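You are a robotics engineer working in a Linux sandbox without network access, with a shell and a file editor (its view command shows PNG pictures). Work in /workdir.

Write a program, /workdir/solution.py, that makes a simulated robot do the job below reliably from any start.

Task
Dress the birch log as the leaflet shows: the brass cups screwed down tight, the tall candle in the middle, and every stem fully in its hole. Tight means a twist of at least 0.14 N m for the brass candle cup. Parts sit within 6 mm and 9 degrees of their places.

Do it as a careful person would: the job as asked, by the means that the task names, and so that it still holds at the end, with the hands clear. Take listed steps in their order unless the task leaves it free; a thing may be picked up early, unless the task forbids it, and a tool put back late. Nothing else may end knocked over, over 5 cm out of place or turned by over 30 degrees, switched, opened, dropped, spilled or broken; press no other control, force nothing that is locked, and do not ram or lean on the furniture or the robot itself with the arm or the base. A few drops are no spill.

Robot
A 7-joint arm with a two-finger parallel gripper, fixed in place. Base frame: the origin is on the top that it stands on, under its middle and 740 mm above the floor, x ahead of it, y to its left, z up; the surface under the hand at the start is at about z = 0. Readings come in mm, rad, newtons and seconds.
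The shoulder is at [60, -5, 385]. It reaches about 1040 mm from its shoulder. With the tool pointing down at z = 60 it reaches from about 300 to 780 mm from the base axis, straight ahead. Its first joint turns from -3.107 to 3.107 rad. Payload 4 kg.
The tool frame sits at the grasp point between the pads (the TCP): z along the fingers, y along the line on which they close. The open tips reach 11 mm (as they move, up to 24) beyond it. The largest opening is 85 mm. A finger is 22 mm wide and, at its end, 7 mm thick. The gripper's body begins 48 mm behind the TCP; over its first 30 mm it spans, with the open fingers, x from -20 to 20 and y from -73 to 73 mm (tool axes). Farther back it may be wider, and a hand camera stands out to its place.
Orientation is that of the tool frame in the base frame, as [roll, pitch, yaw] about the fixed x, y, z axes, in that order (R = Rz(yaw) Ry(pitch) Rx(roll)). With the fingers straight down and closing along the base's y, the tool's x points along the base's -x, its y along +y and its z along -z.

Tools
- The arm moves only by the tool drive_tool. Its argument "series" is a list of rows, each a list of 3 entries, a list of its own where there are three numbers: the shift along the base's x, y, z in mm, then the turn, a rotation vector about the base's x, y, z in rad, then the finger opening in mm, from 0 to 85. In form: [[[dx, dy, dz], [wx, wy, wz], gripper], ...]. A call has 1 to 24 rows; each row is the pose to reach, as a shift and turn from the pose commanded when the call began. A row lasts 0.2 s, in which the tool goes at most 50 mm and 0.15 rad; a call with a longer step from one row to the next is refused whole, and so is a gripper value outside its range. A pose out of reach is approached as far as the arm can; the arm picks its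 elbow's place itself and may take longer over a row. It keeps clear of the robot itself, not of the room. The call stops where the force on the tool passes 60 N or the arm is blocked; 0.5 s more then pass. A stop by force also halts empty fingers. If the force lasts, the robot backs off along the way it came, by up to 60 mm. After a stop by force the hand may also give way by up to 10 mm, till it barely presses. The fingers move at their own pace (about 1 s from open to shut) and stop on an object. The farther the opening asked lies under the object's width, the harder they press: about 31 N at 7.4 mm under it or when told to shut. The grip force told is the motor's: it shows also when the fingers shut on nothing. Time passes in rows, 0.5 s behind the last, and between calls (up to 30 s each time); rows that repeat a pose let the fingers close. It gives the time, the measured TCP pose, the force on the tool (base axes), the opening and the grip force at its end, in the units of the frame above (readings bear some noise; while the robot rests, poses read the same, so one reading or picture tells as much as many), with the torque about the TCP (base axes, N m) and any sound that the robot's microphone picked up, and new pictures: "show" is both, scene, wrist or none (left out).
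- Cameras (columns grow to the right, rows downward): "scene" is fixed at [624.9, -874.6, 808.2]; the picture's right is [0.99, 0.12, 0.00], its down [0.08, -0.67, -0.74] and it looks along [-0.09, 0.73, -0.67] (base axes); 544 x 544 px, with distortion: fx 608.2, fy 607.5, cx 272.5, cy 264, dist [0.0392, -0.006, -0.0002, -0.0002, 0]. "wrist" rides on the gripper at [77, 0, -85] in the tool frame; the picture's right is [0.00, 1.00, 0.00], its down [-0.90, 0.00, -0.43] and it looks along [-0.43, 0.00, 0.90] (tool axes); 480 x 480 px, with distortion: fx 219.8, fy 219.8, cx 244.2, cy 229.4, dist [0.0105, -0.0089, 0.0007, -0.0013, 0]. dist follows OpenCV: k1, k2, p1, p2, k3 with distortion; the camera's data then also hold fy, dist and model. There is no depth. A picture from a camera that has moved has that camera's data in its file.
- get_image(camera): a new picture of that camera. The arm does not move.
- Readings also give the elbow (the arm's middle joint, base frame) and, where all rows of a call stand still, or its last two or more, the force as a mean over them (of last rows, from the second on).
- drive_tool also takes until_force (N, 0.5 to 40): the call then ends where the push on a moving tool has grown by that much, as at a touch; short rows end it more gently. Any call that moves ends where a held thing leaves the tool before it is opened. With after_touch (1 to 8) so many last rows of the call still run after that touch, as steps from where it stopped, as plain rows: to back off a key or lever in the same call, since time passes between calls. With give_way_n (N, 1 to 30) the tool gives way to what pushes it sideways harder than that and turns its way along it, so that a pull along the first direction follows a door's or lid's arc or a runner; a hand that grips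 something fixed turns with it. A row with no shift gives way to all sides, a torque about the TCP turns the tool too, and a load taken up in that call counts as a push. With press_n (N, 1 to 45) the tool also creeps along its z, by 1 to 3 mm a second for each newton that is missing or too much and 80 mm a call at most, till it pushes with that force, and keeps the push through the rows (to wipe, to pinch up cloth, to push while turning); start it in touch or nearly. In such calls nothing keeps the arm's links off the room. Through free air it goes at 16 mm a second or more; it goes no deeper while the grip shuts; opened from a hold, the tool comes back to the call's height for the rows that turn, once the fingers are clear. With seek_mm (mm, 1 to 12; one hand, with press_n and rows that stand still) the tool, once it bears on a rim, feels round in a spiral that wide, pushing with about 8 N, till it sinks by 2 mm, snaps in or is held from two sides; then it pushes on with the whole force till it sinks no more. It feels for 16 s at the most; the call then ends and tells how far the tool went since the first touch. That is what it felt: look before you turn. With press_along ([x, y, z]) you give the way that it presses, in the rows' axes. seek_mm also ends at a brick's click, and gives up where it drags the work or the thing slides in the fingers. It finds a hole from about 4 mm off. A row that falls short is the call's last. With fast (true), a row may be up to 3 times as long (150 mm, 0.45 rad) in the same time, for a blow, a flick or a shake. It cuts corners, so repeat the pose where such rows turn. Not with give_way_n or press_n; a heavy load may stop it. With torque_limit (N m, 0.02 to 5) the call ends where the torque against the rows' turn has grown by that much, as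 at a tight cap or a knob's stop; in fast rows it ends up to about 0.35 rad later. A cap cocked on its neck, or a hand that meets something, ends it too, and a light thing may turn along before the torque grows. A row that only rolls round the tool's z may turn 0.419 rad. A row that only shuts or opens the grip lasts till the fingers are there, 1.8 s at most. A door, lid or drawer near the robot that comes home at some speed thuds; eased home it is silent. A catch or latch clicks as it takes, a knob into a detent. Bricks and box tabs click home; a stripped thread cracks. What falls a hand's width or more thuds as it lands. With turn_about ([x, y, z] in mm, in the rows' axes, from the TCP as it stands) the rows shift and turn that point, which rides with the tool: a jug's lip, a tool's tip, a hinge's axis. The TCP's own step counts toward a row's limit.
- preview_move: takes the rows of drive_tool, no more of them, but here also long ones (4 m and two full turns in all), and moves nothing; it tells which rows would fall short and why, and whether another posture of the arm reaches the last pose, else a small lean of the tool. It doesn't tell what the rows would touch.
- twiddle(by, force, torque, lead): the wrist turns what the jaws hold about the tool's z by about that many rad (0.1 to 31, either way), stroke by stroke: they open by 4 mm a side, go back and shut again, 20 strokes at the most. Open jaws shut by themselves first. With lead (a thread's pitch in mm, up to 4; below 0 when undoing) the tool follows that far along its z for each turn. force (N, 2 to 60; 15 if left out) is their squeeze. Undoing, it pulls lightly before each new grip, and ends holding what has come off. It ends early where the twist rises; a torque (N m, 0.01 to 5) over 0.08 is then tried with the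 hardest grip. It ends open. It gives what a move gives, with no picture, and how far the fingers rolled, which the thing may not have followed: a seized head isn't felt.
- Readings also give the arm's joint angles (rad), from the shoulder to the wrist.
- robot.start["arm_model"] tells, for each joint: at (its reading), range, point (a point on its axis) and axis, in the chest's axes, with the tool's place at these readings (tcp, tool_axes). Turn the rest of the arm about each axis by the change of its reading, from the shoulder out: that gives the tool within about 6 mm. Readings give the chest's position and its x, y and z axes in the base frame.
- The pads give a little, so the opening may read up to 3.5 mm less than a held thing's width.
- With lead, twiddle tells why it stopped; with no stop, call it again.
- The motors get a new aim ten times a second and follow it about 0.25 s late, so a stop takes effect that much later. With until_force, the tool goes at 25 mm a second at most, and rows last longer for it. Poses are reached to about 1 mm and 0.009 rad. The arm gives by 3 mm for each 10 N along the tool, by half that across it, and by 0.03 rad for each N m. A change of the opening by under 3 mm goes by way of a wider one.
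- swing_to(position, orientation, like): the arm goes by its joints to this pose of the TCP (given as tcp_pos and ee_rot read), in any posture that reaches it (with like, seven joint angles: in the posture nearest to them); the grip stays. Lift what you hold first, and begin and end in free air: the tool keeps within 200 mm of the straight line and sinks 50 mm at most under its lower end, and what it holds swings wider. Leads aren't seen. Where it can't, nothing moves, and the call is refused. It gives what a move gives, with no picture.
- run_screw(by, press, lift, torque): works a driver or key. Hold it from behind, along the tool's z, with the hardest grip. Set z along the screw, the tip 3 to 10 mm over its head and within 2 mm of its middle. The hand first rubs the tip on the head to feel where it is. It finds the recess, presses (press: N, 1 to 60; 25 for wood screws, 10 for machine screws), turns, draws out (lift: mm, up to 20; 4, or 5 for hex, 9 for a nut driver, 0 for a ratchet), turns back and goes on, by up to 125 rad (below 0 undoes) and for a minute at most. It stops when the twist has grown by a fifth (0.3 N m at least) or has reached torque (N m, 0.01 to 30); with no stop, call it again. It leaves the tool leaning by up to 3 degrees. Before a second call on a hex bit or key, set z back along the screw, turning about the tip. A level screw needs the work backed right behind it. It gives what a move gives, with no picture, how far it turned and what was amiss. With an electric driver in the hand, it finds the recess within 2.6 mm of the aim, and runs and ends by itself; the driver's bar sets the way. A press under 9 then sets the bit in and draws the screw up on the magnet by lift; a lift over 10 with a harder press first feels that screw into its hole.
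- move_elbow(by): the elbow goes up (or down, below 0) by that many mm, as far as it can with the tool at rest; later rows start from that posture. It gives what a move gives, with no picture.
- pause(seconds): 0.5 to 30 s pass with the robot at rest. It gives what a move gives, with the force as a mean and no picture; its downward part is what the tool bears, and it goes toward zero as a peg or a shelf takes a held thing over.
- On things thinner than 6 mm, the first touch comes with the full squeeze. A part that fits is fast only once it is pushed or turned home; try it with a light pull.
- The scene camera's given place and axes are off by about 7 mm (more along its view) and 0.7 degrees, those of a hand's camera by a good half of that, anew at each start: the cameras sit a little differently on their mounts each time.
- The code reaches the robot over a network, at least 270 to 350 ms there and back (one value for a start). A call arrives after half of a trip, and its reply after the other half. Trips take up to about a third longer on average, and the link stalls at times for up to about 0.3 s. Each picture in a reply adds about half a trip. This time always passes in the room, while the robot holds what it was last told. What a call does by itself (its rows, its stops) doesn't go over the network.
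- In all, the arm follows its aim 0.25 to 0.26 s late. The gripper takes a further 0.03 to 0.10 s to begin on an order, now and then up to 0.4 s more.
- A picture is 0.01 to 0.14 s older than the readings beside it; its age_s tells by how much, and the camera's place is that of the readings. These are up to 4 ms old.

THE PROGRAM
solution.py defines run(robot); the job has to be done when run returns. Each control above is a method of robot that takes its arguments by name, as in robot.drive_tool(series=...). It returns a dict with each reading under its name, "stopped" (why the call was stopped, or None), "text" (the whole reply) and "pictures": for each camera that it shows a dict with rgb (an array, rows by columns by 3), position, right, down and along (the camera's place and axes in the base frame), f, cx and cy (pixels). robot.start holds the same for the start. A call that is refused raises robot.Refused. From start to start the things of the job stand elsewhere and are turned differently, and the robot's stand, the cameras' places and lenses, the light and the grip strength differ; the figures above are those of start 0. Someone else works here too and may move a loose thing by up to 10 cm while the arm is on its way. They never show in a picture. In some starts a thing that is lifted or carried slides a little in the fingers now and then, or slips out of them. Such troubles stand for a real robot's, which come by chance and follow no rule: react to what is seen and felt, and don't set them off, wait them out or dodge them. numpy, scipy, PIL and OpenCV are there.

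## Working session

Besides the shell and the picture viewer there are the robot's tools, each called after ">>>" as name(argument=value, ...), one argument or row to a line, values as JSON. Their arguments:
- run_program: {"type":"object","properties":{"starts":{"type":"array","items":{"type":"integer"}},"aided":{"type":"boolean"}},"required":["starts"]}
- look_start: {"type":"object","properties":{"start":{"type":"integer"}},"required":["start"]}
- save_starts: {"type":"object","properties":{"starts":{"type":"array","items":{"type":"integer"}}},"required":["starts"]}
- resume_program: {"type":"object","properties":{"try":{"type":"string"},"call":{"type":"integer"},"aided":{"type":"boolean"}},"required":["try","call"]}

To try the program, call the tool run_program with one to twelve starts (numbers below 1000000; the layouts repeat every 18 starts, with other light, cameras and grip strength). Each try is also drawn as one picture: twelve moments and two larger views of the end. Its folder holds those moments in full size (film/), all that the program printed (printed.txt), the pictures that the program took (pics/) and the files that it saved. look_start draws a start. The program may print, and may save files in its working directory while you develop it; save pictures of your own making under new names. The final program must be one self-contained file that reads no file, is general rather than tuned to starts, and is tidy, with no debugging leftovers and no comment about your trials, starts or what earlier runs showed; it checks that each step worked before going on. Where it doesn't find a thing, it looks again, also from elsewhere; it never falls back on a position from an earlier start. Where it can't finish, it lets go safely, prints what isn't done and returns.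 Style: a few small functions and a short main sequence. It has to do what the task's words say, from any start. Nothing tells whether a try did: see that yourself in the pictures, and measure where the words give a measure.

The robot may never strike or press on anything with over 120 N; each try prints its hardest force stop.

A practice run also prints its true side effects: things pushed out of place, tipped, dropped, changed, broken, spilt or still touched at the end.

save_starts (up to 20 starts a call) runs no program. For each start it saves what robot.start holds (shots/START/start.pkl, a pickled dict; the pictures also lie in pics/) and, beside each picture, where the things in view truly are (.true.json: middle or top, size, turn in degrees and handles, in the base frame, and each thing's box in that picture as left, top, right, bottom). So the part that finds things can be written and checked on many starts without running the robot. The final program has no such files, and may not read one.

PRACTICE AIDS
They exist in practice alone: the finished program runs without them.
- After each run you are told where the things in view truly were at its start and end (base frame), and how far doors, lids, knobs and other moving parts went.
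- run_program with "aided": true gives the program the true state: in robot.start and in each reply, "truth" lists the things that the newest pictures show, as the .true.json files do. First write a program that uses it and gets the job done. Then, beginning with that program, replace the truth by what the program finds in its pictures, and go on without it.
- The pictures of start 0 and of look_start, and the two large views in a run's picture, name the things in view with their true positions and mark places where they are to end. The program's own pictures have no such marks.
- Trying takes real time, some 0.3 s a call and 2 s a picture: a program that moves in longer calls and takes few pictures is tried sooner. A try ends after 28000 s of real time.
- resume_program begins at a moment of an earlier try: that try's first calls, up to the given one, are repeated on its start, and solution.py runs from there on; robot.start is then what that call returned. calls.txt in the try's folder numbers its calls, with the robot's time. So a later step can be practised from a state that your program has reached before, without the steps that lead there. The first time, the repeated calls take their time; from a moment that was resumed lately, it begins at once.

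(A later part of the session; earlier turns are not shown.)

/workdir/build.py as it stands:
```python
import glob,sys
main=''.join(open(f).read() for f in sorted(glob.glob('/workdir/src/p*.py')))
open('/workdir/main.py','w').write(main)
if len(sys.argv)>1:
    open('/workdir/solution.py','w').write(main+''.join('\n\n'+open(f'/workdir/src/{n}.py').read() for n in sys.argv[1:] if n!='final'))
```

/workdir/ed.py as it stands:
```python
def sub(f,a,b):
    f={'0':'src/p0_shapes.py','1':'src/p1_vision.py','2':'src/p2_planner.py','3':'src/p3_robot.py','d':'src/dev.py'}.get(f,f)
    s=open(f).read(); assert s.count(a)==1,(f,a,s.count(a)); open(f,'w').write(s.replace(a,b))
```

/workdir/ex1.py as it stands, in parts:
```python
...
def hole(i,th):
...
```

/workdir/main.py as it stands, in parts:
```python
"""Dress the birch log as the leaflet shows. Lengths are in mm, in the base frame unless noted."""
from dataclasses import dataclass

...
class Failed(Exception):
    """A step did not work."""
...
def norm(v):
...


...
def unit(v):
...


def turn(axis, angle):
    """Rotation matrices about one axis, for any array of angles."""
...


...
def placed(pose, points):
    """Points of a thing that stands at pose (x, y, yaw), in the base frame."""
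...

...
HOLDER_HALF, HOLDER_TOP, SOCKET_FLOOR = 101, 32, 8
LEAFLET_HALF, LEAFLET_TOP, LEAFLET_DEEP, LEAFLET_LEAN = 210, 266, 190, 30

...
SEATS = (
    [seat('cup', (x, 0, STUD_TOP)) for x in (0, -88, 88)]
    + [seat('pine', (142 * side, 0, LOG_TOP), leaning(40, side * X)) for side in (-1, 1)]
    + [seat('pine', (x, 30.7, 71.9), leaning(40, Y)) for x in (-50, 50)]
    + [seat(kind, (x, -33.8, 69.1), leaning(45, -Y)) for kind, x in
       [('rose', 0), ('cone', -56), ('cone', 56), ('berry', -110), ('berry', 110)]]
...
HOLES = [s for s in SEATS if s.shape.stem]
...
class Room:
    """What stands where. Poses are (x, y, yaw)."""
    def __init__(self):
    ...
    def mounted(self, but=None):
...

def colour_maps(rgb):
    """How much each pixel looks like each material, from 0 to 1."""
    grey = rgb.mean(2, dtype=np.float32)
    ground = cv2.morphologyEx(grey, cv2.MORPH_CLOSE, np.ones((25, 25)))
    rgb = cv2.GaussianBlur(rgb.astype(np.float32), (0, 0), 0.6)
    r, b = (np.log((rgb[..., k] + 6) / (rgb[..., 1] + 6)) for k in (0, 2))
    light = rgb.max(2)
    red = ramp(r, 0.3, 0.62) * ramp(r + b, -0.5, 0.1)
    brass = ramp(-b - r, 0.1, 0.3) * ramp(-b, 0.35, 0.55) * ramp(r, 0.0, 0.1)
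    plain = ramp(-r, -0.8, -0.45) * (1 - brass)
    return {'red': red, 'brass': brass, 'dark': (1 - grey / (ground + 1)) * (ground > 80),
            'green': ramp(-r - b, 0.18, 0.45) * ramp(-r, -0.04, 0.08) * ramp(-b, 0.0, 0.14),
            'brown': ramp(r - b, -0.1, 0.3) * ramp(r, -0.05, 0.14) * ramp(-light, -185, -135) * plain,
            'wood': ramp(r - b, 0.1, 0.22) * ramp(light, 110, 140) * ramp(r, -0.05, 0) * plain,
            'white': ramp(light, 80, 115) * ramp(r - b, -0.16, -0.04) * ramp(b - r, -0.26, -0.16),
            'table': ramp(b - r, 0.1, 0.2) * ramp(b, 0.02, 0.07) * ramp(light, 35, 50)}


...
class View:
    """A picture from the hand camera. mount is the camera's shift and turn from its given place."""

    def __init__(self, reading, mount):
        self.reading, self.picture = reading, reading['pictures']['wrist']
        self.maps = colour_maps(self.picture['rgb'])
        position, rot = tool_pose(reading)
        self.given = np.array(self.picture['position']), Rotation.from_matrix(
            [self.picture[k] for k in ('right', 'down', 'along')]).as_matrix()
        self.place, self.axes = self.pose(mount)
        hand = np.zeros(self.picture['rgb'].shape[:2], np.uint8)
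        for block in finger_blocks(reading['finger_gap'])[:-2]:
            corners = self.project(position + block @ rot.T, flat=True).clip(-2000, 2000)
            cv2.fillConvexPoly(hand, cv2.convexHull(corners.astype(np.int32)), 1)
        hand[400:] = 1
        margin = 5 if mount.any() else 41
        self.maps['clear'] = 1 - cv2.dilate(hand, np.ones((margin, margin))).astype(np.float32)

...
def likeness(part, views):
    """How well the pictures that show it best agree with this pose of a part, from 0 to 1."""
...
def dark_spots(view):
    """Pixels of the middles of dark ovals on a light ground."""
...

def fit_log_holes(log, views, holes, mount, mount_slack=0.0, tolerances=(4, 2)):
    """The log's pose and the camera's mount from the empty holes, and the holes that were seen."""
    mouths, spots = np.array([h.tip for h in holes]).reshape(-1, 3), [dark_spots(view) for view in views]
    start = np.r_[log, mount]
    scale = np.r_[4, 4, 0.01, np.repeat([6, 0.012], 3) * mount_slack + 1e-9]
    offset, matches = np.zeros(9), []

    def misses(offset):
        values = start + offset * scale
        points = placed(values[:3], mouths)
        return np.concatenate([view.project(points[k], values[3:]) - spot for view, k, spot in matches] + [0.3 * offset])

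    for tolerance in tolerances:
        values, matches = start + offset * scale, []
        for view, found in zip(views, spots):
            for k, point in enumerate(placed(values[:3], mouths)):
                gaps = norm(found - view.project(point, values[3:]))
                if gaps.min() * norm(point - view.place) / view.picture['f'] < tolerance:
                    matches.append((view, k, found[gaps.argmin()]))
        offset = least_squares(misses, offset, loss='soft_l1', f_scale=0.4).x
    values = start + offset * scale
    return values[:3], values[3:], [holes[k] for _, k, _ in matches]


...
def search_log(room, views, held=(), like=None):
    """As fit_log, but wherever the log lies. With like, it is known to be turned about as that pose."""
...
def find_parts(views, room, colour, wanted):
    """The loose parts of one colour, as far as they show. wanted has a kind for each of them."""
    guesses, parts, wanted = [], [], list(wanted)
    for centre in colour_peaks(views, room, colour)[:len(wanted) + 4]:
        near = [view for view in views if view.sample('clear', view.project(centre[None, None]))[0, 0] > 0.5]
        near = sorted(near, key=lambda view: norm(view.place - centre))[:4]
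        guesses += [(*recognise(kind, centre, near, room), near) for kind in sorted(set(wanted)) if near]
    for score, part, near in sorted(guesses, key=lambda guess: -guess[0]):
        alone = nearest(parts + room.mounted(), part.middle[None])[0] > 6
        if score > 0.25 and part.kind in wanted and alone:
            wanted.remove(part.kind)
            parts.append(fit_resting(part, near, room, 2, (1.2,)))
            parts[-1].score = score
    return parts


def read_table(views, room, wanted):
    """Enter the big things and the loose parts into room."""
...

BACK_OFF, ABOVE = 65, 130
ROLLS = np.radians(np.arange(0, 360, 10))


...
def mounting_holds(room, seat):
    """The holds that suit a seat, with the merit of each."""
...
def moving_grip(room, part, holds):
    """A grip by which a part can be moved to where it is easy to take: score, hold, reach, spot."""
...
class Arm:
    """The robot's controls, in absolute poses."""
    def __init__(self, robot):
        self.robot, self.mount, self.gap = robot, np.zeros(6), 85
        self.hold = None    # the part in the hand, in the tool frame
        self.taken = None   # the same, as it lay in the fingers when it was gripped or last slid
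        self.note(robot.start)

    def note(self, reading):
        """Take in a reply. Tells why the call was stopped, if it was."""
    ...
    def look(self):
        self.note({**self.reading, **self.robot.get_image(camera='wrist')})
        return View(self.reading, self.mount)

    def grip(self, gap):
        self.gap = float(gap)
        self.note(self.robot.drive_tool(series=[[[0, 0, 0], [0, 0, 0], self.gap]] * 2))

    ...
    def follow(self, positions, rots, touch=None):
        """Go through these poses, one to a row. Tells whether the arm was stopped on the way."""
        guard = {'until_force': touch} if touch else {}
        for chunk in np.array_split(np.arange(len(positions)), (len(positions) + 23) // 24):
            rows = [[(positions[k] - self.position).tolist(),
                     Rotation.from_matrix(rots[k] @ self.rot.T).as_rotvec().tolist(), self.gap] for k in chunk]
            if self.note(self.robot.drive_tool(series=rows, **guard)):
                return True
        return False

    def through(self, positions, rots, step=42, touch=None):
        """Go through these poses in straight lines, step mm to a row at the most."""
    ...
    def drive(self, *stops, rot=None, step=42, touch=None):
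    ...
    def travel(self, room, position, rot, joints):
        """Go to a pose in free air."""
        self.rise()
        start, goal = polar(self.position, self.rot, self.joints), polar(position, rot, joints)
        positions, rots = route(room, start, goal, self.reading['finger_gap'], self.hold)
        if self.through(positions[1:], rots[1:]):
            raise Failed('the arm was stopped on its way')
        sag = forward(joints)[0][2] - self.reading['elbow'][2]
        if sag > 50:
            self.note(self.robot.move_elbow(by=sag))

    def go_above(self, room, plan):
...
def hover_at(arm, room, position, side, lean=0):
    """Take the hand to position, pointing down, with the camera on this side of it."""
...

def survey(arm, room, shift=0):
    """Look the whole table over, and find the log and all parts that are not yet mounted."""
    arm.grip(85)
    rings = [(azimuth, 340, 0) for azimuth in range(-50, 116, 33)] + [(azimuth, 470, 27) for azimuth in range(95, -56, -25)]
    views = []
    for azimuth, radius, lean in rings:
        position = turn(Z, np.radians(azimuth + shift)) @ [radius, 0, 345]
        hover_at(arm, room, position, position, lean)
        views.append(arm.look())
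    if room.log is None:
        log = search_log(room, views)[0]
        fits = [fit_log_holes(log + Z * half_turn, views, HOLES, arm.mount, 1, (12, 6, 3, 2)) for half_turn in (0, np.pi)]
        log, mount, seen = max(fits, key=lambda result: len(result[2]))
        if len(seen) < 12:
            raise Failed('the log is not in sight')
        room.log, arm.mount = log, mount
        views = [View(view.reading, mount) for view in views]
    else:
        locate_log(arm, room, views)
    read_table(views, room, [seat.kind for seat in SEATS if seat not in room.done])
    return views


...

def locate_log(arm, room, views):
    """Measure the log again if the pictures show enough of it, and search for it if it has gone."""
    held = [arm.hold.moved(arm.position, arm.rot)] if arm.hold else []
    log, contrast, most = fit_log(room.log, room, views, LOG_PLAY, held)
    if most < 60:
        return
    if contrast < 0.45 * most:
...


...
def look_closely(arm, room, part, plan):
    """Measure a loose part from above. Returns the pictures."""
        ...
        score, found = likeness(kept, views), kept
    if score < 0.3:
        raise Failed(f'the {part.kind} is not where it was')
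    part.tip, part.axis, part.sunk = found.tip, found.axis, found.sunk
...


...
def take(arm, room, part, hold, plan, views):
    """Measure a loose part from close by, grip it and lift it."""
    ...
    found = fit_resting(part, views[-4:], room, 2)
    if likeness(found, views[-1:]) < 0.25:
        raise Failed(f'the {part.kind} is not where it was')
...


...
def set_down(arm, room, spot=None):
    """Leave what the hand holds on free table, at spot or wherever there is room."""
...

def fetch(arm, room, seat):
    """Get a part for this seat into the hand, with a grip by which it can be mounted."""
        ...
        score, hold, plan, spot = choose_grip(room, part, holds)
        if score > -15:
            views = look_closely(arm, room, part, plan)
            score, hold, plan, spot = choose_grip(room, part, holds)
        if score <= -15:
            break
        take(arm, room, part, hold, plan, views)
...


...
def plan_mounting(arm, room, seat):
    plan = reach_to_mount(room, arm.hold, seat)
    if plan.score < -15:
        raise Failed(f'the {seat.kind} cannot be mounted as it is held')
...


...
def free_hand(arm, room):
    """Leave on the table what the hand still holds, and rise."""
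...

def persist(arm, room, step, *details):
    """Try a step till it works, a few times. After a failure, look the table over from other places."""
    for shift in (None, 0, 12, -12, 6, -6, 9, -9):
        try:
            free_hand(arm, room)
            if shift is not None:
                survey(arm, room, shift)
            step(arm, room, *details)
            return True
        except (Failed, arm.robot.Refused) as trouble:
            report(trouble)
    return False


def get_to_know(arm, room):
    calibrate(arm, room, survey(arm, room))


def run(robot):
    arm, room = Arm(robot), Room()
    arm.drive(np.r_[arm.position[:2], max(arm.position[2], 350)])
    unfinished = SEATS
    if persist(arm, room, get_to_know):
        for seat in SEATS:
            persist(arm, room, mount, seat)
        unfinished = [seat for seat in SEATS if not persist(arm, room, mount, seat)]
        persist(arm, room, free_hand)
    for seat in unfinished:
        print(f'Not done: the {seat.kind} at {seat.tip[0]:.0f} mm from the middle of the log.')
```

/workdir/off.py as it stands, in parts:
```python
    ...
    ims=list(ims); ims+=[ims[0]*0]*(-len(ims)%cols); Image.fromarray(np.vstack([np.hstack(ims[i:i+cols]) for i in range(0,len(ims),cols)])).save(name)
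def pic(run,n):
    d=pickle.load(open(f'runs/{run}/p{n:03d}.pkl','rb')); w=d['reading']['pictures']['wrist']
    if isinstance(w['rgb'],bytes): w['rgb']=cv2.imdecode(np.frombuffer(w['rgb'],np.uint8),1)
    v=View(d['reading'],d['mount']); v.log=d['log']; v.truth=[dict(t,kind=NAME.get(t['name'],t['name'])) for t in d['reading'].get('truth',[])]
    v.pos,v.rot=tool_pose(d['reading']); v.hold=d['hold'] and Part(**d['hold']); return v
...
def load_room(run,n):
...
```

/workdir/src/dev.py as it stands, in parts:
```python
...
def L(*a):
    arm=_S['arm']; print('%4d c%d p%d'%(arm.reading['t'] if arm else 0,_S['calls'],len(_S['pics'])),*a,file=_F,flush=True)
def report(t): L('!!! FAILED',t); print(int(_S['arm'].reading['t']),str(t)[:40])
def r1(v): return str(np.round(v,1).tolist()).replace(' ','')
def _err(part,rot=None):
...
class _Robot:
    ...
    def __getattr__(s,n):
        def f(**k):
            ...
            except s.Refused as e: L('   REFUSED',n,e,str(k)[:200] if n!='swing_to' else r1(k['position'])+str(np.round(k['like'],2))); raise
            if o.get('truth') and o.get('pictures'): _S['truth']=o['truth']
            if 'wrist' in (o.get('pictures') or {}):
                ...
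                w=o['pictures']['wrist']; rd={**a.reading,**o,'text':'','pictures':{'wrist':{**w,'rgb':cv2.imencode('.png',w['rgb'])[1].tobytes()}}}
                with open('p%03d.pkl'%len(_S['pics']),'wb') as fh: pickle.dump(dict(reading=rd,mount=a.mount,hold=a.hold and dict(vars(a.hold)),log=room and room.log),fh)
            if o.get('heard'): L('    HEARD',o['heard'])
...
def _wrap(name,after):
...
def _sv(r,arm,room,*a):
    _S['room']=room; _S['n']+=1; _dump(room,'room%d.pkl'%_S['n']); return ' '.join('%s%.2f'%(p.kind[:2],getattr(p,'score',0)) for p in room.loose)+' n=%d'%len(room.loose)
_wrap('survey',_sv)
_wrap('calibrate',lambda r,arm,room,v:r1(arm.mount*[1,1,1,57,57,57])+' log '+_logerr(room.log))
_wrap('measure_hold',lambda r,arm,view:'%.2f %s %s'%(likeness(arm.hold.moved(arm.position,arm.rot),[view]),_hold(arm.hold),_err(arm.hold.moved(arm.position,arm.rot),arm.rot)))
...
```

```bash
cd /workdir && export OMP_NUM_THREADS=1 && cp -r src src_021 && cat runs/019*/log.txt runs/021_start{21,24,49}/log.txt | grep " stop: " | grep -v "force on the tool changed\|twiddle" | cut -c1-150 | head; python3 - <<'E'
from ed import sub
sub('1','''def colour_maps(rgb):
    """How much each pixel looks like each material, from 0 to 1."""
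    grey = rgb.mean(2, dtype=np.float32)
    ground = cv2.morphologyEx(grey, cv2.MORPH_CLOSE, np.ones((25, 25)))
    rgb = cv2.GaussianBlur(rgb.astype(np.float32), (0, 0), 0.6)
''','''TABLE_COLOUR = np.array([84, 102, 117])


def white_balance(views):
    """The gains that give the table, which is the bluest thing in sight, its colour in plain light."""
    patches = np.array([cv2.resize(view.picture['rgb'][:360], (60, 45), interpolation=cv2.INTER_AREA) for view in views])
    patches = patches[patches[..., 1] > 30] + 0.5
    blue = np.log(patches[:, 2] / patches[:, 0])
    return TABLE_COLOUR / np.median(patches[blue > np.percentile(blue, 90) - 0.08], 0)


def colour_maps(rgb, gains):
    """How much each pixel looks like each material, from 0 to 1."""
    rgb = np.minimum(rgb * gains, 255 * gains.min()).astype(np.float32)
    grey = rgb.mean(2)
    ground = cv2.morphologyEx(grey, cv2.MORPH_CLOSE, np.ones((25, 25)))
    rgb = cv2.GaussianBlur(rgb, (0, 0), 0.6)
''')
sub('1','''    def __init__(self, reading, mount):''','''    def __init__(self, reading, mount, gains):''')
sub('1',"colour_maps(self.picture['rgb'])","colour_maps(self.picture['rgb'], gains)")
sub('1',"if score > 0.25 and part.kind in wanted","if score > 0.36 and part.kind in wanted")
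sub('1',"            parts[-1].score = score\n","")
sub('3',"        self.robot, self.mount, self.gap = robot, np.zeros(6), 85\n","        self.robot, self.gap = robot, 85\n        self.mount, self.gains = np.zeros(6), np.ones(3)    # the hand camera's calibration\n")
sub('3',"return View(self.reading, self.mount)","return View(self.reading, self.mount, self.gains)")
sub('3','''    if room.log is None:
        log = search_log(room, views)[0]
''','''    if room.log is None:
        arm.gains = white_balance(views)
        views = [View(view.reading, arm.mount, arm.gains) for view in views]
        log = search_log(room, views)[0]
''')
sub('3',"views = [View(view.reading, mount) for view in views]","views = [View(view.reading, mount, arm.gains) for view in views]")
sub('3','''        """Go through these poses, one to a row. Tells whether the arm was stopped on the way."""''','''        """Go through these poses, one to a row. With touch, stop at that force and tell whether it came."""''')
sub('3','''            if self.note(self.robot.drive_tool(series=rows, **guard)):
                return True
''','''            if self.note(self.robot.drive_tool(series=rows, **guard)):
                if not touch:
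                    raise Failed('the arm was stopped on its way')
                return True
''')
sub('3','''        if self.through(positions[1:], rots[1:]):
            raise Failed('the arm was stopped on its way')
        sag''','''        self.through(positions[1:], rots[1:])
        sag''')
sub('3','''            self.note(self.robot.move_elbow(by=sag))
''','''            self.note(self.robot.move_elbow(by=min(sag, 400)))
''')
sub('3',"    if score < 0.3:\n        raise Failed(f'the {part.kind} is not where it was')","    if score < 0.45:\n        raise Failed(f'the {part.kind} is not where it was')")
sub('3',"if likeness(found, views[-1:]) < 0.25:","if likeness(found, views[-1:]) < 0.35:")
sub('d',"mount=a.mount,","mount=a.mount,gains=a.gains,")
sub('d',"' '.join('%s%.2f'%(p.kind[:2],getattr(p,'score',0)) for p in room.loose)","' '.join('%s%.2f'%(p.kind[:2],likeness(p,r)) for p in room.loose)+' table %s %s'%(r1(room.table_half),np.round(arm.gains,2))")
sub('off.py',"v=View(d['reading'],d['mount']);","v=View(d['reading'],d['mount'],d.get('gains',np.ones(3)) if gains is None else gains);")
sub('off.py',"def pic(run,n):","def pic(run,n,gains=None):")
E
python3 build.py dev; cat > t32.py <<'E'
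# offline first survey with optional synthetic cast
from off import *
import sys
def go(run,cast=None,first=1):
    views=[pic(run,n) for n in range(first,first+13)]; T={}
    for v in views:
        for t in v.truth: T[(t['kind'],tuple(np.round(np.array(t['centre'])/15)))]=t
        if cast is not None: v.picture['rgb']=(v.picture['rgb']*np.array(cast)).clip(0,255).astype(np.uint8)
    g=white_balance(views); room=Room(); m0=np.zeros(6); views=[View(v.reading,m0,g) for v in views]
    log=search_log(room,views)[0]
    fits=[fit_log_holes(log+Z*h,views,HOLES,m0,1,(12,6,3,2)) for h in (0,np.pi)]; log,mount,seen=max(fits,key=lambda r:len(r[2])); room.log=log
    views=[View(v.reading,mount,g) for v in views]; read_table(views,room,[s.kind for s in SEATS]); out=[]
    for p in room.loose:
        ts=[t for t in T.values() if t['kind']==p.kind]; e=min([norm(p.tip+p.axis*t['size'][2]/2-t['centre']) for t in ts] or [-1]); l=likeness(p,views)
        if e>5 or l<.6: out.append('%s%.2f e%.0f'%(p.kind[:3],l,e))
    print(run,cast,'g',g.round(2),'seen',len(seen),'table',room.table_half,round(room.table[2],2),'leaf',room.leaflet.round(1),'n',len(room.loose),*out,flush=True)
    return room,views
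if __name__=='__main__':
    for a in sys.argv[1:]:
        run,*c=a.split(':'); go(run,[float(x) for x in c] or None)
E
python3 t32.py 021_start47 021_start21 021_start21:1.15:1:.88 021_start24:.65:.65:.65 & python3 t32.py 020_start29 021_start49:1.03:.95:1.1 021_start49:1.3:1.3:1.3 019_start30 > v/o2.txt; wait; cat v/o2.txt
```

```text
 352 c135 p39     drive_tool stop: stopped in row 6: the held thing left the tool; the commanded pose is  F [-1.1, -0.3, -0.6] z 75.8 gap 23.3 []
1509 c607 p173     drive_tool stop: stopped in row 8: the held thing left the tool; the commanded pose is  F [-0.4, -1.0, 0.2] z 192.2 gap 43.0 []
1823 c749 p211     drive_tool stop: stopped in row 10: the held thing left the tool; the commanded pose is F [0.7, -0.2, -0.1] z 356.3 gap 42.9 []
021_start47 None g [1.07 0.93 0.86] seen 49 table [652.5 397.5] 5.5 leaf [570.  110.    5.5] n 15
021_start21 None g [0.91 0.89 0.9 ] seen 44 table [652.5 405. ] 4.71 leaf [480.  275.    4.7] n 15
021_start21 [1.15, 1.0, 0.88] g [0.79 0.89 1.02] seen 42 table [652.5 405. ] 4.71 leaf [480.  275.    4.7] n 15
021_start24 [0.65, 0.65, 0.65] g [1.51 1.49 1.45] seen 42 table [652.5 407.5] 0.0 leaf [330. 430.   0.] n 15
020_start29 None g [1.04 1.03 1.02] seen 34 table [650.  397.5] 5.5 leaf [570.  105.    5.5] n 15 con0.55 e2
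021_start49 [1.03, 0.95, 1.1] g [0.9  0.94 0.81] seen 35 table [652.5 402.5] 5.5 leaf [430.  240.    5.5] n 15 ros0.56 e5
021_start49 [1.3, 1.3, 1.3] g [0.71 0.69 0.69] seen 34 table [652.5 402.5] 5.5 leaf [430.  240.    5.5] n 15
019_start30 None g [0.89 0.94 0.96] seen 35 table [652.5 402.5] 0.0 leaf [380. 430.   0.] n 15 pin0.58 e2 con0.57 e3
```

```bash
cd /workdir && export OMP_NUM_THREADS=1 && python3 - <<'E'
from ed import sub
sub('0',"LEAFLET_HALF, LEAFLET_TOP, LEAFLET_DEEP, LEAFLET_LEAN = 210, 266, 190, 30","LEAFLET_HALF, LEAFLET_TOP, LEAFLET_LEAN = 210, 266, 30")
sub('1','''def fit_log_holes(log, views, holes, mount, mount_slack=0.0, tolerances=(4, 2)):
    """The log's pose and the camera's mount from the empty holes, and the holes that were seen."""
    mouths, spots = np.array([h.tip for h in holes]).reshape(-1, 3), [dark_spots(view) for view in views]
    start = np.r_[log, mount]
    scale = np.r_[4, 4, 0.01, np.repeat([6, 0.012], 3) * mount_slack + 1e-9]
''','''def fit_log_holes(log, mount, views, tolerances):
    """The bare log's pose and the camera's mount from the log's holes, and how often a hole was seen."""
    mouths, spots = np.array([hole.tip for hole in HOLES]), [dark_spots(view) for view in views]
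    start, scale = np.r_[log, mount], np.r_[4, 4, 0.01, np.repeat([6, 0.012], 3)]
''')
sub('1',"    return values[:3], values[3:], [holes[k] for _, k, _ in matches]","    return values[:3], values[3:], len(matches)")
s=open('src/p3_robot.py').read()
a=s.index('def survey('); b=s.index('def locate_log(')
s=s[:a]+'''def sweep(arm, room, shift):
    """Pictures of the whole table, from places that are turned by shift degrees about the robot."""
    arm.grip(85)
    inner = [(azimuth, 340, 0) for azimuth in range(-50, 116, 33)]
    outer = [(azimuth, 470, 27) for azimuth in range(95, -56, -25)]
    views = []
    for azimuth, radius, lean in inner + outer:
        position = turn(Z, np.radians(azimuth + shift)) @ [radius, 0, 345]
        hover_at(arm, room, position, position, lean)
        views.append(arm.look())
    return views


def discover(arm, room, views):
    """From the first pictures, find the light's colour, the log and the camera's mount. Returns them corrected."""
    arm.gains = white_balance(views)
    log = search_log(room, arm.corrected(views))[0]
    fits = [fit_log_holes(log + Z * half_turn, arm.mount, arm.corrected(views), (12, 6, 3, 2)) for half_turn in (0, np.pi)]
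    log, mount, seen = max(fits, key=lambda result: result[2])
    if seen < 12:
        raise Failed('the log is not in sight')
    room.log, arm.mount = log, mount
    return arm.corrected(views)


def survey(arm, room, shift=0):
    """Look the whole table over, and find the log and all parts that are not yet mounted."""
    views = sweep(arm, room, shift)
    if room.log is None:
        views = discover(arm, room, views)
    else:
        locate_log(arm, room, views)
    read_table(views, room, [seat.kind for seat in SEATS if seat not in room.done])
    return views


def calibrate(arm, room):
    """Survey the table, then refine the camera's mount with close pictures of the log's holes."""
    views = survey(arm, room)
    for along, twist in ((-60, -1), (0, 0), (60, 1)):
        side = turn(Z, twist) @ unit(room.log * [1, 1, 0])
        hover_at(arm, room, placed(room.log, np.array([[along, 0, 175]]))[0] - 10 * side, side)
        views.append(arm.look())
    if fit_log_holes(room.log, arm.mount, views[-3:], (4, 2))[2] < 8:
        raise Failed('the log is not where it was')
    room.log, arm.mount, _ = fit_log_holes(room.log, arm.mount, views, (4, 2, 1.5))


'''+s[b:]
a=s.index('def persist(')
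s=s[:a]+'''def persist(arm, room, step, *details):
    """Try a step till it works, a few times. After a failure, look the table over from other places."""
    for shift in (None, 0, 12, -12, 6, -6, 9, -9, 3, -3):
        try:
            free_hand(arm, room)
            if shift is not None:
                survey(arm, room, shift)
            return step(arm, room, *details)
        except (Failed, arm.robot.Refused) as trouble:
            print(f'{arm.reading["t"]:.0f} s: {trouble}.')
    raise Failed('a step keeps failing')


def give_up(arm, room):
    """Let go safely and tell what is left to do."""
    with suppress(Failed, arm.robot.Refused):
        free_hand(arm, room)
    print('The job is not finished.')
    for seat in SEATS:
        if seat not in room.done:
            print(f'Not done: the {seat.kind} at {seat.tip[0]:.0f} mm from the middle of the log.')


def run(robot):
    arm, room = Arm(robot), Room()
    try:
        arm.drive(np.r_[arm.position[:2], max(arm.position[2], 350)])
        persist(arm, room, calibrate)
        for seat in SEATS:
            persist(arm, room, mount, seat)
        for seat in SEATS:      # check that each part still sits, and mend it if not
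            persist(arm, room, mount, seat)
        print('The log is dressed.')
    except Failed:
        give_up(arm, room)
'''
open('src/p3_robot.py','w').write(s)
sub('0',"from dataclasses import dataclass","from contextlib import suppress\nfrom dataclasses import dataclass")
sub('3','''    def grip(self, gap):''','''    def corrected(self, views):
        return [View(view.reading, self.mount, self.gains) for view in views]

    def grip(self, gap):''')
sub('3','''def fetch(arm, room, seat):''','''def make_room(arm, room, part):
    """Move a close neighbour of a part to free table, if it has one that can be gripped."""
    for other in room.loose:
        if other is not part and norm(other.middle - part.middle) < 110:
            seat = next(seat for seat in SEATS if seat.kind == other.kind and seat not in room.done)
            score, hold, plan, spot = moving_grip(room, other, mounting_holds(room, seat))
            if score > HOPELESS:
                take(arm, room, other, hold, plan, look_closely(arm, room, other, plan))
                return set_down(arm, room, spot)


def fetch(arm, room, seat):''')
sub('3','''        if score > -15:
            views''','''        if score > HOPELESS:
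            views''')
sub('3','''        if score <= -15:
            break''','''        if score <= HOPELESS:
            make_room(arm, room, part)
            break''')
sub('3',"    if plan.score < -15:","    if plan.score < HOPELESS:")
sub('2',"BACK_OFF, ABOVE = 65, 130\n","BACK_OFF, ABOVE = 65, 130\nHOPELESS = -15      # the score of a grip that is not worth trying\n")
sub('d',"def report(t): L('!!! FAILED',t); print(int(_S['arm'].reading['t']),str(t)[:40])\n","""import builtins
def print(*a,**k):
    if 'file' not in k: L('!!! FAILED',*a)
    builtins.print(*a,**k)
""")
sub('d',"_wrap('calibrate',lambda r,arm,room,v:","_wrap('calibrate',lambda r,arm,room:")
sub('d',"            if o.get('truth')","            if o.get('t',0)>4600: raise RuntimeError('dev cap')\n            if o.get('truth')")
sub('t32.py',"fit_log_holes(log+Z*h,views,HOLES,m0,1,(12,6,3,2)) for h in (0,np.pi)]; log,mount,seen=max(fits,key=lambda r:len(r[2]))","fit_log_holes(log+Z*h,m0,views,(12,6,3,2)) for h in (0,np.pi)]; log,mount,seen=max(fits,key=lambda r:r[2])")
sub('t32.py',"len(seen)","seen")
E
python3 build.py dev; python3 -m pyflakes main.py 2>&1 | head; python3 - <<'E'
from off import *
import os
for run in sorted(os.listdir('runs')):
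    if run[:3] not in('018','019','021'): continue
    try:
        n=39 if '47' in run else 13
        g=white_balance([pic(run,k) for k in range(1,14)]); vs=[pic(run,k,g) for k in range(n+1,n+4)]; room=load_room(run,1)
        print(run,fit_log_holes(room.log,room.mount,vs,(4,2))[2],end='; ')
    except Exception as e: print(run,'err',repr(e)[:40],end='; ')
E
```

```text
python3.13: No module named pyflakes
018_start10 15; 018_start14 14; 018_start5 15; 018_start7 17; 019_start18 17; 019_start20 20; 019_start30 18; 019_start32 18; 021_start21 17; 021_start24 22; 021_start47 24; 021_start49 16; 
```

>>> run_program(
  starts=[47,112,105,118,109,124,116,135],
  aided=true,
)

```text
start 47: the program ran to its end; ended at 3003 s after 1425 calls; force stops 0; side effects: none; picture: runs/024_start47/film.png
truly, at the start (base frame, mm): birch log middle [326.0, -80.0, 43.0], turned 46.0 degrees; short candle middle [273.0, 188.0, 53.0], turned -16.0 degrees; tall candle middle [220.0, 203.0, 73.0], turned -16.0 degrees; short candle middle [326.0, 173.0, 53.0], turned -16.0 degrees; pine cone middle [487.0, -416.0, 22.0], turned -128.0 degrees; berry sprig middle [815.0, -96.0, 13.0], turned -144.0 degrees; pine cone middle [457.0, -252.0, 22.0], turned 50.0 degrees; white rose middle [617.0, -62.0, 15.0], turned -145.0 degrees; pine sprig middle [888.0, -217.0, 24.0], turned -19.0 degrees; berry sprig middle [635.0, -345.0, 55.0], turned 53.0 degrees; pine sprig middle [497.0, -165.0, 24.0], turned 36.0 degrees; pine sprig middle [806.0, -393.0, 24.0], turned -73.0 degrees; pine sprig middle [523.0, -81.0, 24.0], turned -131.0 degrees; brass candle cup middle [347.0, 75.0, 17.0], turned 62.0 degrees; brass candle cup middle [272.0, 340.0, 17.0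], turned -29.0 degrees; brass candle cup middle [142.0, 246.0, 17.0], turned -23.0 degrees
truly, at the end (base frame, mm): birch log middle [327.0, -81.0, 43.0], turned 46.0 degrees; short candle middle [388.0, -17.0, 135.0], turned -65.0 degrees; tall candle middle [327.0, -81.0, 155.0], turned -86.0 degrees; short candle middle [266.0, -145.0, 135.0], turned -87.0 degrees; pine cone middle [322.0, -154.0, 81.0], turned 118.0 degrees; berry sprig middle [284.0, -192.0, 80.0], turned 169.0 degrees; pine cone middle [399.0, -73.0, 81.0], turned 19.0 degrees; white rose middle [360.0, -112.0, 79.0], turned -157.0 degrees; pine sprig middle [322.0, -7.0, 97.0], turned -171.0 degrees; berry sprig middle [436.0, -32.0, 80.0], turned 128.0 degrees; pine sprig middle [440.0, 39.0, 101.0], turned 151.0 degrees; pine sprig middle [214.0, -200.0, 101.0], turned -64.0 degrees; pine sprig middle [253.0, -80.0, 97.0], turned -101.0 degrees; brass candle cup middle [266.0, -145.0, 93.0], turned 10.0 degrees; brass candle cup middle [327.0, -81.0, 93.0], turned 53.0 degrees; brass candle cup middle [387.0, -17.0, 93.0], turned 122.0 degrees
992 s: the pine does not go into its place.
1235 s: the pine does not go into its place.
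2295 s: the berry does not go into its place.
The log is dressed.

start 112: the program ran to its end; ended at 2395 s after 1219 calls; force stops 0; side effects: none; picture: runs/024_start112/film.png
truly, at the start (base frame, mm): birch log middle [310.0, 375.0, 43.0], turned -90.0 degrees; short candle middle [389.0, 643.0, 53.0], turned -104.0 degrees; tall candle middle [403.0, 696.0, 73.0], turned -104.0 degrees; short candle middle [376.0, 589.0, 53.0], turned -104.0 degrees; pine cone middle [171.0, 244.0, 22.0], turned -114.0 degrees; berry sprig middle [537.0, 58.0, 13.0], turned -170.0 degrees; pine cone middle [418.0, 177.0, 22.0], turned -39.0 degrees; white rose middle [216.0, -50.0, 42.0], turned 55.0 degrees; pine sprig middle [177.0, 117.0, 30.0], turned -58.0 degrees; berry sprig middle [459.0, 107.0, 13.0], turned -89.0 degrees; pine sprig middle [277.0, -130.0, 24.0], turned 1.0 degrees; pine sprig middle [540.0, -65.0, 24.0], turned -148.0 degrees; pine sprig middle [399.0, -93.0, 24.0], turned -14.0 degrees; brass candle cup middle [434.0, 484.0, 17.0], turned 175.0 degrees; brass candle cup middle [473.0, 671.0, 17.0], turned 101.0 degrees; brass candle cup middle [291.0, 592.0, 17.0], turned 48.0 degrees
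truly, at the end (base frame, mm): birch log middle [308.0, 375.0, 43.0], turned -89.0 degrees; short candle middle [309.0, 287.0, 135.0], turned -4.0 degrees; tall candle middle [308.0, 375.0, 155.0], turned 106.0 degrees; short candle middle [307.0, 463.0, 135.0], turned -114.0 degrees; pine cone middle [260.0, 430.0, 81.0], turned -92.0 degrees; berry sprig middle [261.0, 484.0, 80.0], turned -63.0 degrees; pine cone middle [261.0, 319.0, 81.0], turned -135.0 degrees; white rose middle [262.0, 374.0, 79.0], turned -152.0 degrees; pine sprig middle [363.0, 326.0, 97.0], turned 76.0 degrees; berry sprig middle [264.0, 265.0, 80.0], turned -122.0 degrees; pine sprig middle [306.0, 539.0, 101.0], turned -173.0 degrees; pine sprig middle [310.0, 211.0, 101.0], turned 3.0 degrees; pine sprig middle [361.0, 426.0, 97.0], turned 91.0 degrees; brass candle cup middle [307.0, 463.0, 93.0], turned -173.0 degrees; brass candle cup middle [309.0, 287.0, 93.0], turned 161.0 degrees; brass candle cup middle [308.0, 375.0, 93.0], turned -174.0 degrees
The log is dressed.

start 105: the program ran to its end; ended at 2437 s after 1234 calls; force stops 0; side effects: none; picture: runs/024_start105/film.png
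truly, at the start (base frame, mm): birch log middle [317.0, 135.0, 43.0], turned -46.0 degrees; short candle middle [70.0, 346.0, 53.0], turned -73.0 degrees; tall candle middle [54.0, 398.0, 73.0], turned -73.0 degrees; short candle middle [86.0, 293.0, 53.0], turned -73.0 degrees; pine cone middle [455.0, -317.0, 22.0], turned -94.0 degrees; berry sprig middle [667.0, -292.0, 13.0], turned -171.0 degrees; pine cone middle [731.0, 17.0, 22.0], turned 96.0 degrees; white rose middle [531.0, 92.0, 15.0], turned -99.0 degrees; pine sprig middle [533.0, -110.0, 70.0], turned -45.0 degrees; berry sprig middle [521.0, -221.0, 55.0], turned -41.0 degrees; pine sprig middle [271.0, -121.0, 24.0], turned -158.0 degrees; pine sprig middle [728.0, -166.0, 24.0], turned -35.0 degrees; pine sprig middle [610.0, 39.0, 24.0], turned 102.0 degrees; brass candle cup middle [151.0, -36.0, 17.0], turned 103.0 degrees; brass candle cup middle [195.0, 464.0, 17.0], turned -50.0 degrees; brass candle cup middle [406.0, 193.0, 17.0], turned 14.0 degrees
truly, at the end (base frame, mm): birch log middle [317.0, 135.0, 43.0], turned -46.0 degrees; short candle middle [255.0, 198.0, 135.0], turned 155.0 degrees; tall candle middle [317.0, 135.0, 155.0], turned -27.0 degrees; short candle middle [379.0, 73.0, 135.0], turned -132.0 degrees; pine cone middle [244.0, 142.0, 81.0], turned -30.0 degrees; berry sprig middle [207.0, 182.0, 80.0], turned -10.0 degrees; pine cone middle [322.0, 62.0, 81.0], turned -163.0 degrees; white rose middle [284.0, 103.0, 79.0], turned 39.0 degrees; pine sprig middle [202.0, 253.0, 101.0], turned -115.0 degrees; berry sprig middle [361.0, 25.0, 80.0], turned 66.0 degrees; pine sprig middle [391.0, 137.0, 97.0], turned 137.0 degrees; pine sprig middle [432.0,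 18.0, 101.0], turned 41.0 degrees; pine sprig middle [321.0, 209.0, 97.0], turned 167.0 degrees; brass candle cup middle [378.0, 72.0, 93.0], turned 151.0 degrees; brass candle cup middle [317.0, 135.0, 93.0], turned -104.0 degrees; brass candle cup middle [255.0, 198.0, 93.0], turned -56.0 degrees
1191 s: the rose does not go into its place.
The log is dressed.

start 118: the program ran to its end; ended at 2417 s after 1172 calls; force stops 0; side effects: none; picture: runs/024_start118/film.png
truly, at the start (base frame, mm): birch log middle [442.0, -11.0, 43.0], turned -45.0 degrees; short candle middle [247.0, 171.0, 53.0], turned -60.0 degrees; tall candle middle [220.0, 218.0, 73.0], turned -60.0 degrees; short candle middle [274.0, 123.0, 53.0], turned -60.0 degrees; pine cone middle [410.0, -264.0, 22.0], turned 59.0 degrees; berry sprig middle [247.0, -98.0, 13.0], turned 98.0 degrees; pine cone middle [490.0, -353.0, 22.0], turned 110.0 degrees; white rose middle [586.0, -162.0, 51.0], turned -45.0 degrees; pine sprig middle [713.0, -46.0, 24.0], turned -58.0 degrees; berry sprig middle [768.0, -367.0, 13.0], turned -20.0 degrees; pine sprig middle [626.0, -26.0, 23.0], turned -179.0 degrees; pine sprig middle [751.0, -155.0, 30.0], turned 89.0 degrees; pine sprig middle [549.0, -466.0, 24.0], turned -171.0 degrees; brass candle cup middle [317.0, -165.0, 17.0], turned 35.0 degrees; brass candle cup middle [197.0, 349.0, 17.0], turned -118.0 degrees; brass candle cup middle [317.0, 270.0, 17.0], turned -34.0 degrees
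truly, at the end (base frame, mm): birch log middle [442.0, -5.0, 43.0], turned -44.0 degrees; short candle middle [378.0, 56.0, 135.0], turned -110.0 degrees; tall candle middle [442.0, -5.0, 155.0], turned -110.0 degrees; short candle middle [506.0, -66.0, 135.0], turned 132.0 degrees; pine cone middle [450.0, -78.0, 81.0], turned -61.0 degrees; berry sprig middle [490.0, -114.0, 80.0], turned -62.0 degrees; pine cone middle [369.0, 0.0, 81.0], turned -3.0 degrees; white rose middle [411.0, -38.0, 79.0], turned 73.0 degrees; pine sprig middle [323.0, 108.0, 101.0], turned -119.0 degrees; berry sprig middle [331.0, 38.0, 80.0], turned -46.0 degrees; pine sprig middle [444.0, 68.0, 97.0], turned 139.0 degrees; pine sprig middle [516.0, -1.0, 97.0], turned 176.0 degrees; pine sprig middle [561.0, -119.0, 101.0], turned 43.0 degrees; brass candle cup middle [506.0, -66.0, 93.0], turned -32.0 degrees; brass candle cup middle [442.0, -5.0, 93.0], turned -99.0 degrees; brass candle cup middle [379.0, 56.0, 93.0], turned -12.0 degrees
1086 s: the rose has slid in the fingers.
2097 s: the short candle does not go into its place.
The log is dressed.

start 109: the program ran to its end; ended at 2315 s after 1124 calls; force stops 0; side effects: none; picture: runs/024_start109/film.png
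truly, at the start (base frame, mm): birch log middle [342.0, 318.0, 43.0], turned -3.0 degrees; short candle middle [-10.0, 293.0, 53.0], turned 1.0 degrees; tall candle middle [-65.0, 292.0, 73.0], turned 1.0 degrees; short candle middle [45.0, 293.0, 53.0], turned 1.0 degrees; pine cone middle [640.0, 80.0, 22.0], turned 0.0 degrees; berry sprig middle [544.0, 150.0, 13.0], turned 88.0 degrees; pine cone middle [846.0, 155.0, 22.0], turned -65.0 degrees; white rose middle [715.0, 461.0, 15.0], turned -30.0 degrees; pine sprig middle [425.0, 68.0, 24.0], turned 38.0 degrees; berry sprig middle [723.0, 108.0, 13.0], turned 97.0 degrees; pine sprig middle [358.0, 206.0, 24.0], turned 79.0 degrees; pine sprig middle [573.0, 444.0, 24.0], turned 91.0 degrees; pine sprig middle [400.0, 427.0, 24.0], turned -96.0 degrees; brass candle cup middle [207.0, 222.0, 17.0], turned -22.0 degrees; brass candle cup middle [-116.0, 416.0, 17.0], turned -65.0 degrees; brass candle cup middle [213.0, 427.0, 17.0], turned -25.0 degrees
truly, at the end (base frame, mm): birch log middle [343.0, 318.0, 43.0], turned -3.0 degrees; short candle middle [431.0, 313.0, 135.0], turned -9.0 degrees; tall candle middle [343.0, 317.0, 155.0], turned 20.0 degrees; short candle middle [255.0, 322.0, 135.0], turned 10.0 degrees; pine cone middle [285.0, 274.0, 81.0], turned 15.0 degrees; berry sprig middle [231.0, 278.0, 80.0], turned 23.0 degrees; pine cone middle [397.0, 268.0, 81.0], turned -43.0 degrees; white rose middle [341.0, 272.0, 79.0], turned -170.0 degrees; pine sprig middle [179.0, 326.0, 101.0], turned -92.0 degrees; berry sprig middle [451.0, 266.0, 80.0], turned -34.0 degrees; pine sprig middle [507.0, 309.0, 101.0], turned 84.0 degrees; pine sprig middle [396.0, 369.0, 97.0], turned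 163.0 degrees; pine sprig middle [296.0, 374.0, 97.0], turned -169.0 degrees; brass candle cup middle [431.0, 313.0, 93.0], turned -119.0 degrees; brass candle cup middle [255.0, 322.0, 93.0], turned -174.0 degrees; brass candle cup middle [343.0, 318.0, 93.0], turned 103.0 degrees
The log is dressed.

start 124: the program ran to its end; ended at 2938 s after 1392 calls; force stops 0; side effects: none; picture: runs/024_start124/film.png
truly, at the start (base frame, mm): birch log middle [454.0, 131.0, 43.0], turned 93.0 degrees; short candle middle [64.0, 395.0, 53.0], turned 22.0 degrees; tall candle middle [12.0, 374.0, 73.0], turned 22.0 degrees; short candle middle [115.0, 415.0, 53.0], turned 22.0 degrees; pine cone middle [557.0, 401.0, 22.0], turned 166.0 degrees; berry sprig middle [598.0, 523.0, 34.0], turned 145.0 degrees; pine cone middle [727.0, 205.0, 48.0], turned 82.0 degrees; white rose middle [905.0, 316.0, 15.0], turned 142.0 degrees; pine sprig middle [705.0, 299.0, 70.0], turned 0.0 degrees; berry sprig middle [674.0, 99.0, 14.0], turned 46.0 degrees; pine sprig middle [380.0, 363.0, 24.0], turned 27.0 degrees; pine sprig middle [481.0, 423.0, 24.0], turned 117.0 degrees; pine sprig middle [778.0, 461.0, 24.0], turned 86.0 degrees; brass candle cup middle [274.0, 383.0, 17.0], turned -63.0 degrees; brass candle cup middle [13.0, 257.0, 17.0], turned 136.0 degrees; brass candle cup middle [274.0, 153.0, 17.0], turned -34.0 degrees
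truly, at the end (base frame, mm): birch log middle [454.0, 131.0, 43.0], turned 92.0 degrees; short candle middle [450.0, 219.0, 135.0], turned -74.0 degrees; tall candle middle [454.0, 131.0, 155.0], turned -90.0 degrees; short candle middle [458.0, 43.0, 135.0], turned -49.0 degrees; pine cone middle [499.0, 189.0, 81.0], turned 45.0 degrees; berry sprig middle [495.0, 243.0, 80.0], turned 80.0 degrees; pine cone middle [504.0, 77.0, 81.0], turned 35.0 degrees; white rose middle [500.0, 133.0, 79.0], turned 80.0 degrees; pine sprig middle [462.0, -33.0, 101.0], turned -39.0 degrees; berry sprig middle [505.0, 23.0, 80.0], turned 147.0 degrees; pine sprig middle [447.0, 295.0, 101.0], turned -176.0 degrees; pine sprig middle [402.0, 79.0, 97.0], turned -102.0 degrees; pine sprig middle [398.0, 179.0, 97.0], turned 157.0 degrees; brass candle cup middle [454.0, 131.0, 93.0], turned -103.0 degrees; brass candle cup middle [450.0, 219.0, 93.0], turned -30.0 degrees; brass candle cup middle [458.0, 43.0, 93.0], turned -174.0 degrees
1100 s: the pine has slid in the fingers.
1410 s: the rose slipped out of the fingers.
1621 s: the cone is not where it was.
2230 s: there is no good way to grip the berry.
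The log is dressed.

start 116: the program ran to its end; ended at 3102 s after 1381 calls; force stops 0; side effects: log cone broken; picture: runs/024_start116/film.png
truly, at the start (base frame, mm): birch log middle [275.0, 310.0, 43.0], turned 0.0 degrees; short candle middle [-5.0, 397.0, 53.0], turned 5.0 degrees; tall candle middle [-60.0, 393.0, 73.0], turned 5.0 degrees; short candle middle [50.0, 402.0, 53.0], turned 5.0 degrees; pine cone middle [576.0, 52.0, 22.0], turned -81.0 degrees; berry sprig middle [810.0, 245.0, 13.0], turned 100.0 degrees; pine cone middle [491.0, 431.0, 16.0], turned 89.0 degrees; white rose middle [727.0, 517.0, 15.0], turned -60.0 degrees; pine sprig middle [414.0, 137.0, 24.0], turned 152.0 degrees; berry sprig middle [593.0, 459.0, 14.0], turned 120.0 degrees; pine sprig middle [426.0, 421.0, 23.0], turned -66.0 degrees; pine sprig middle [351.0, 425.0, 23.0], turned 157.0 degrees; pine sprig middle [548.0, 178.0, 31.0], turned 26.0 degrees; brass candle cup middle [-132.0, 395.0, 17.0], turned -53.0 degrees; brass candle cup middle [-21.0, 503.0, 17.0], turned -11.0 degrees; brass candle cup middle [289.0, 145.0, 17.0], turned -90.0 degrees
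truly, at the end (base frame, mm): birch log middle [275.0, 310.0, 43.0], turned 0.0 degrees; short candle middle [-5.0, 397.0, 53.0], turned 5.0 degrees; tall candle middle [-60.0, 393.0, 73.0], turned 5.0 degrees; short candle middle [50.0, 402.0, 53.0], turned 5.0 degrees; pine cone middle [219.0, 263.0, 81.0], turned 17.0 degrees; berry sprig middle [810.0, 245.0, 13.0], turned 100.0 degrees; pine cone middle [-5710.0, -9998.0, -60732.0], turned 87.0 degrees; white rose middle [275.0, 263.0, 81.0], turned 160.0 degrees; pine sprig middle [111.0, 310.0, 101.0], turned -93.0 degrees; berry sprig middle [593.0, 459.0, 14.0], turned 120.0 degrees; pine sprig middle [225.0, 364.0, 97.0], turned -177.0 degrees; pine sprig middle [325.0, 364.0, 97.0], turned -165.0 degrees; pine sprig middle [440.0, 310.0, 101.0], turned 76.0 degrees; brass candle cup middle [187.0, 310.0, 93.0], turned 14.0 degrees; brass candle cup middle [275.0, 310.0, 93.0], turned 53.0 degrees; brass candle cup middle [363.0, 310.0, 93.0], turned 137.0 degrees
759 s: the pine does not go into its place.
1008 s: the pine does not go into its place.
1299 s: something is in the way.
2196 s: the fingers did not get the cone.
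2378 s: the fingers did not get the cone.
2464 s: the cone is not where it was.
2553 s: the cone is not where it was.
2640 s: the cone is not where it was.
2729 s: the cone is not where it was.
2819 s: the cone is not where it was.
2912 s: the cone is not where it was.
3011 s: the cone is not where it was.
3101 s: the cone is not where it was.
The job is not finished.
Not done: the cone at 56 mm from the middle of the log.
Not done: the berry at -110 mm from the middle of the log.
Not done: the berry at 110 mm from the middle of the log.
Not done: the tall candle at 0 mm from the middle of the log.
Not done: the short candle at -88 mm from the middle of the log.
Not done: the short candle at 88 mm from the middle of the log.

start 135: the program ran to its end; ended at 1549 s after 584 calls; force stops 0; side effects: none; picture: runs/024_start135/film.png
truly, at the start (base frame, mm): birch log middle [425.0, 310.0, 43.0], turned 0.0 degrees; short candle middle [166.0, 285.0, 53.0], turned -24.0 degrees; tall candle middle [115.0, 308.0, 73.0], turned -24.0 degrees; short candle middle [216.0, 263.0, 53.0], turned -24.0 degrees; pine cone middle [356.0, 193.0, 22.0], turned 178.0 degrees; berry sprig middle [755.0, 220.0, 51.0], turned 0.0 degrees; pine cone middle [761.0, 12.0, 22.0], turned -32.0 degrees; white rose middle [503.0, 145.0, 15.0], turned 137.0 degrees; pine sprig middle [719.0, 138.0, 24.0], turned 105.0 degrees; berry sprig middle [586.0, 204.0, 13.0], turned -176.0 degrees; pine sprig middle [584.0, 425.0, 24.0], turned 48.0 degrees; pine sprig middle [882.0, 447.0, 23.0], turned 89.0 degrees; pine sprig middle [751.0, 498.0, 24.0], turned -105.0 degrees; brass candle cup middle [25.0, 292.0, 17.0], turned -124.0 degrees; brass candle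 cup middle [32.0, 433.0, 17.0], turned 25.0 degrees; brass candle cup middle [159.0, 545.0, 17.0], turned 101.0 degrees
truly, at the end (base frame, mm): birch log middle [425.0, 310.0, 43.0], turned 0.0 degrees; short candle middle [166.0, 285.0, 53.0], turned -24.0 degrees; tall candle middle [115.0, 308.0, 73.0], turned -24.0 degrees; short candle middle [216.0, 263.0, 53.0], turned -24.0 degrees; pine cone middle [356.0, 193.0, 22.0], turned 178.0 degrees; berry sprig middle [755.0, 220.0, 51.0], turned 0.0 degrees; pine cone middle [761.0, 12.0, 22.0], turned -32.0 degrees; white rose middle [503.0, 145.0, 15.0], turned 137.0 degrees; pine sprig middle [719.0, 138.0, 24.0], turned 105.0 degrees; berry sprig middle [586.0, 204.0, 13.0], turned -176.0 degrees; pine sprig middle [584.0, 425.0, 24.0], turned 48.0 degrees; pine sprig middle [882.0, 447.0, 23.0], turned 89.0 degrees; pine sprig middle [751.0, 498.0, 24.0], turned -105.0 degrees; brass candle cup middle [337.0, 310.0, 93.0], turned 100.0 degrees; brass candle cup middle [-2.0, 499.0, 17.0], turned -23.0 degrees; brass candle cup middle [425.0, 310.0, 93.0], turned 174.0 degrees
140 s: the cup slipped out of the fingers.
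567 s: there is no good way to grip the cup.
614 s: there is no good way to grip the cup.
733 s: there is no good way to grip the cup.
783 s: there is no good way to grip the cup.
853 s: there is no good way to grip the cup.
924 s: there is no good way to grip the cup.
993 s: there is no good way to grip the cup.
1211 s: the cup lies askew in the fingers.
1370 s: the cup lies askew in the fingers.
1527 s: the cup lies askew in the fingers.
The job is not finished.
Not done: the cup at 88 mm from the middle of the log.
Not done: the pine at -142 mm from the middle of the log.
Not done: the pine at 142 mm from the middle of the log.
Not done: the pine at -50 mm from the middle of the log.
Not done: the pine at 50 mm from the middle of the log.
Not done: the rose at 0 mm from the middle of the log.
Not done: the cone at -56 mm from the middle of the log.
Not done: the cone at 56 mm from the middle of the log.
Not done: the berry at -110 mm from the middle of the log.
Not done: the berry at 110 mm from the middle of the log.
Not done: the tall candle at 0 mm from the middle of the log.
Not done: the short candle at -88 mm from the middle of the log.
Not done: the short candle at 88 mm from the middle of the log.
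```

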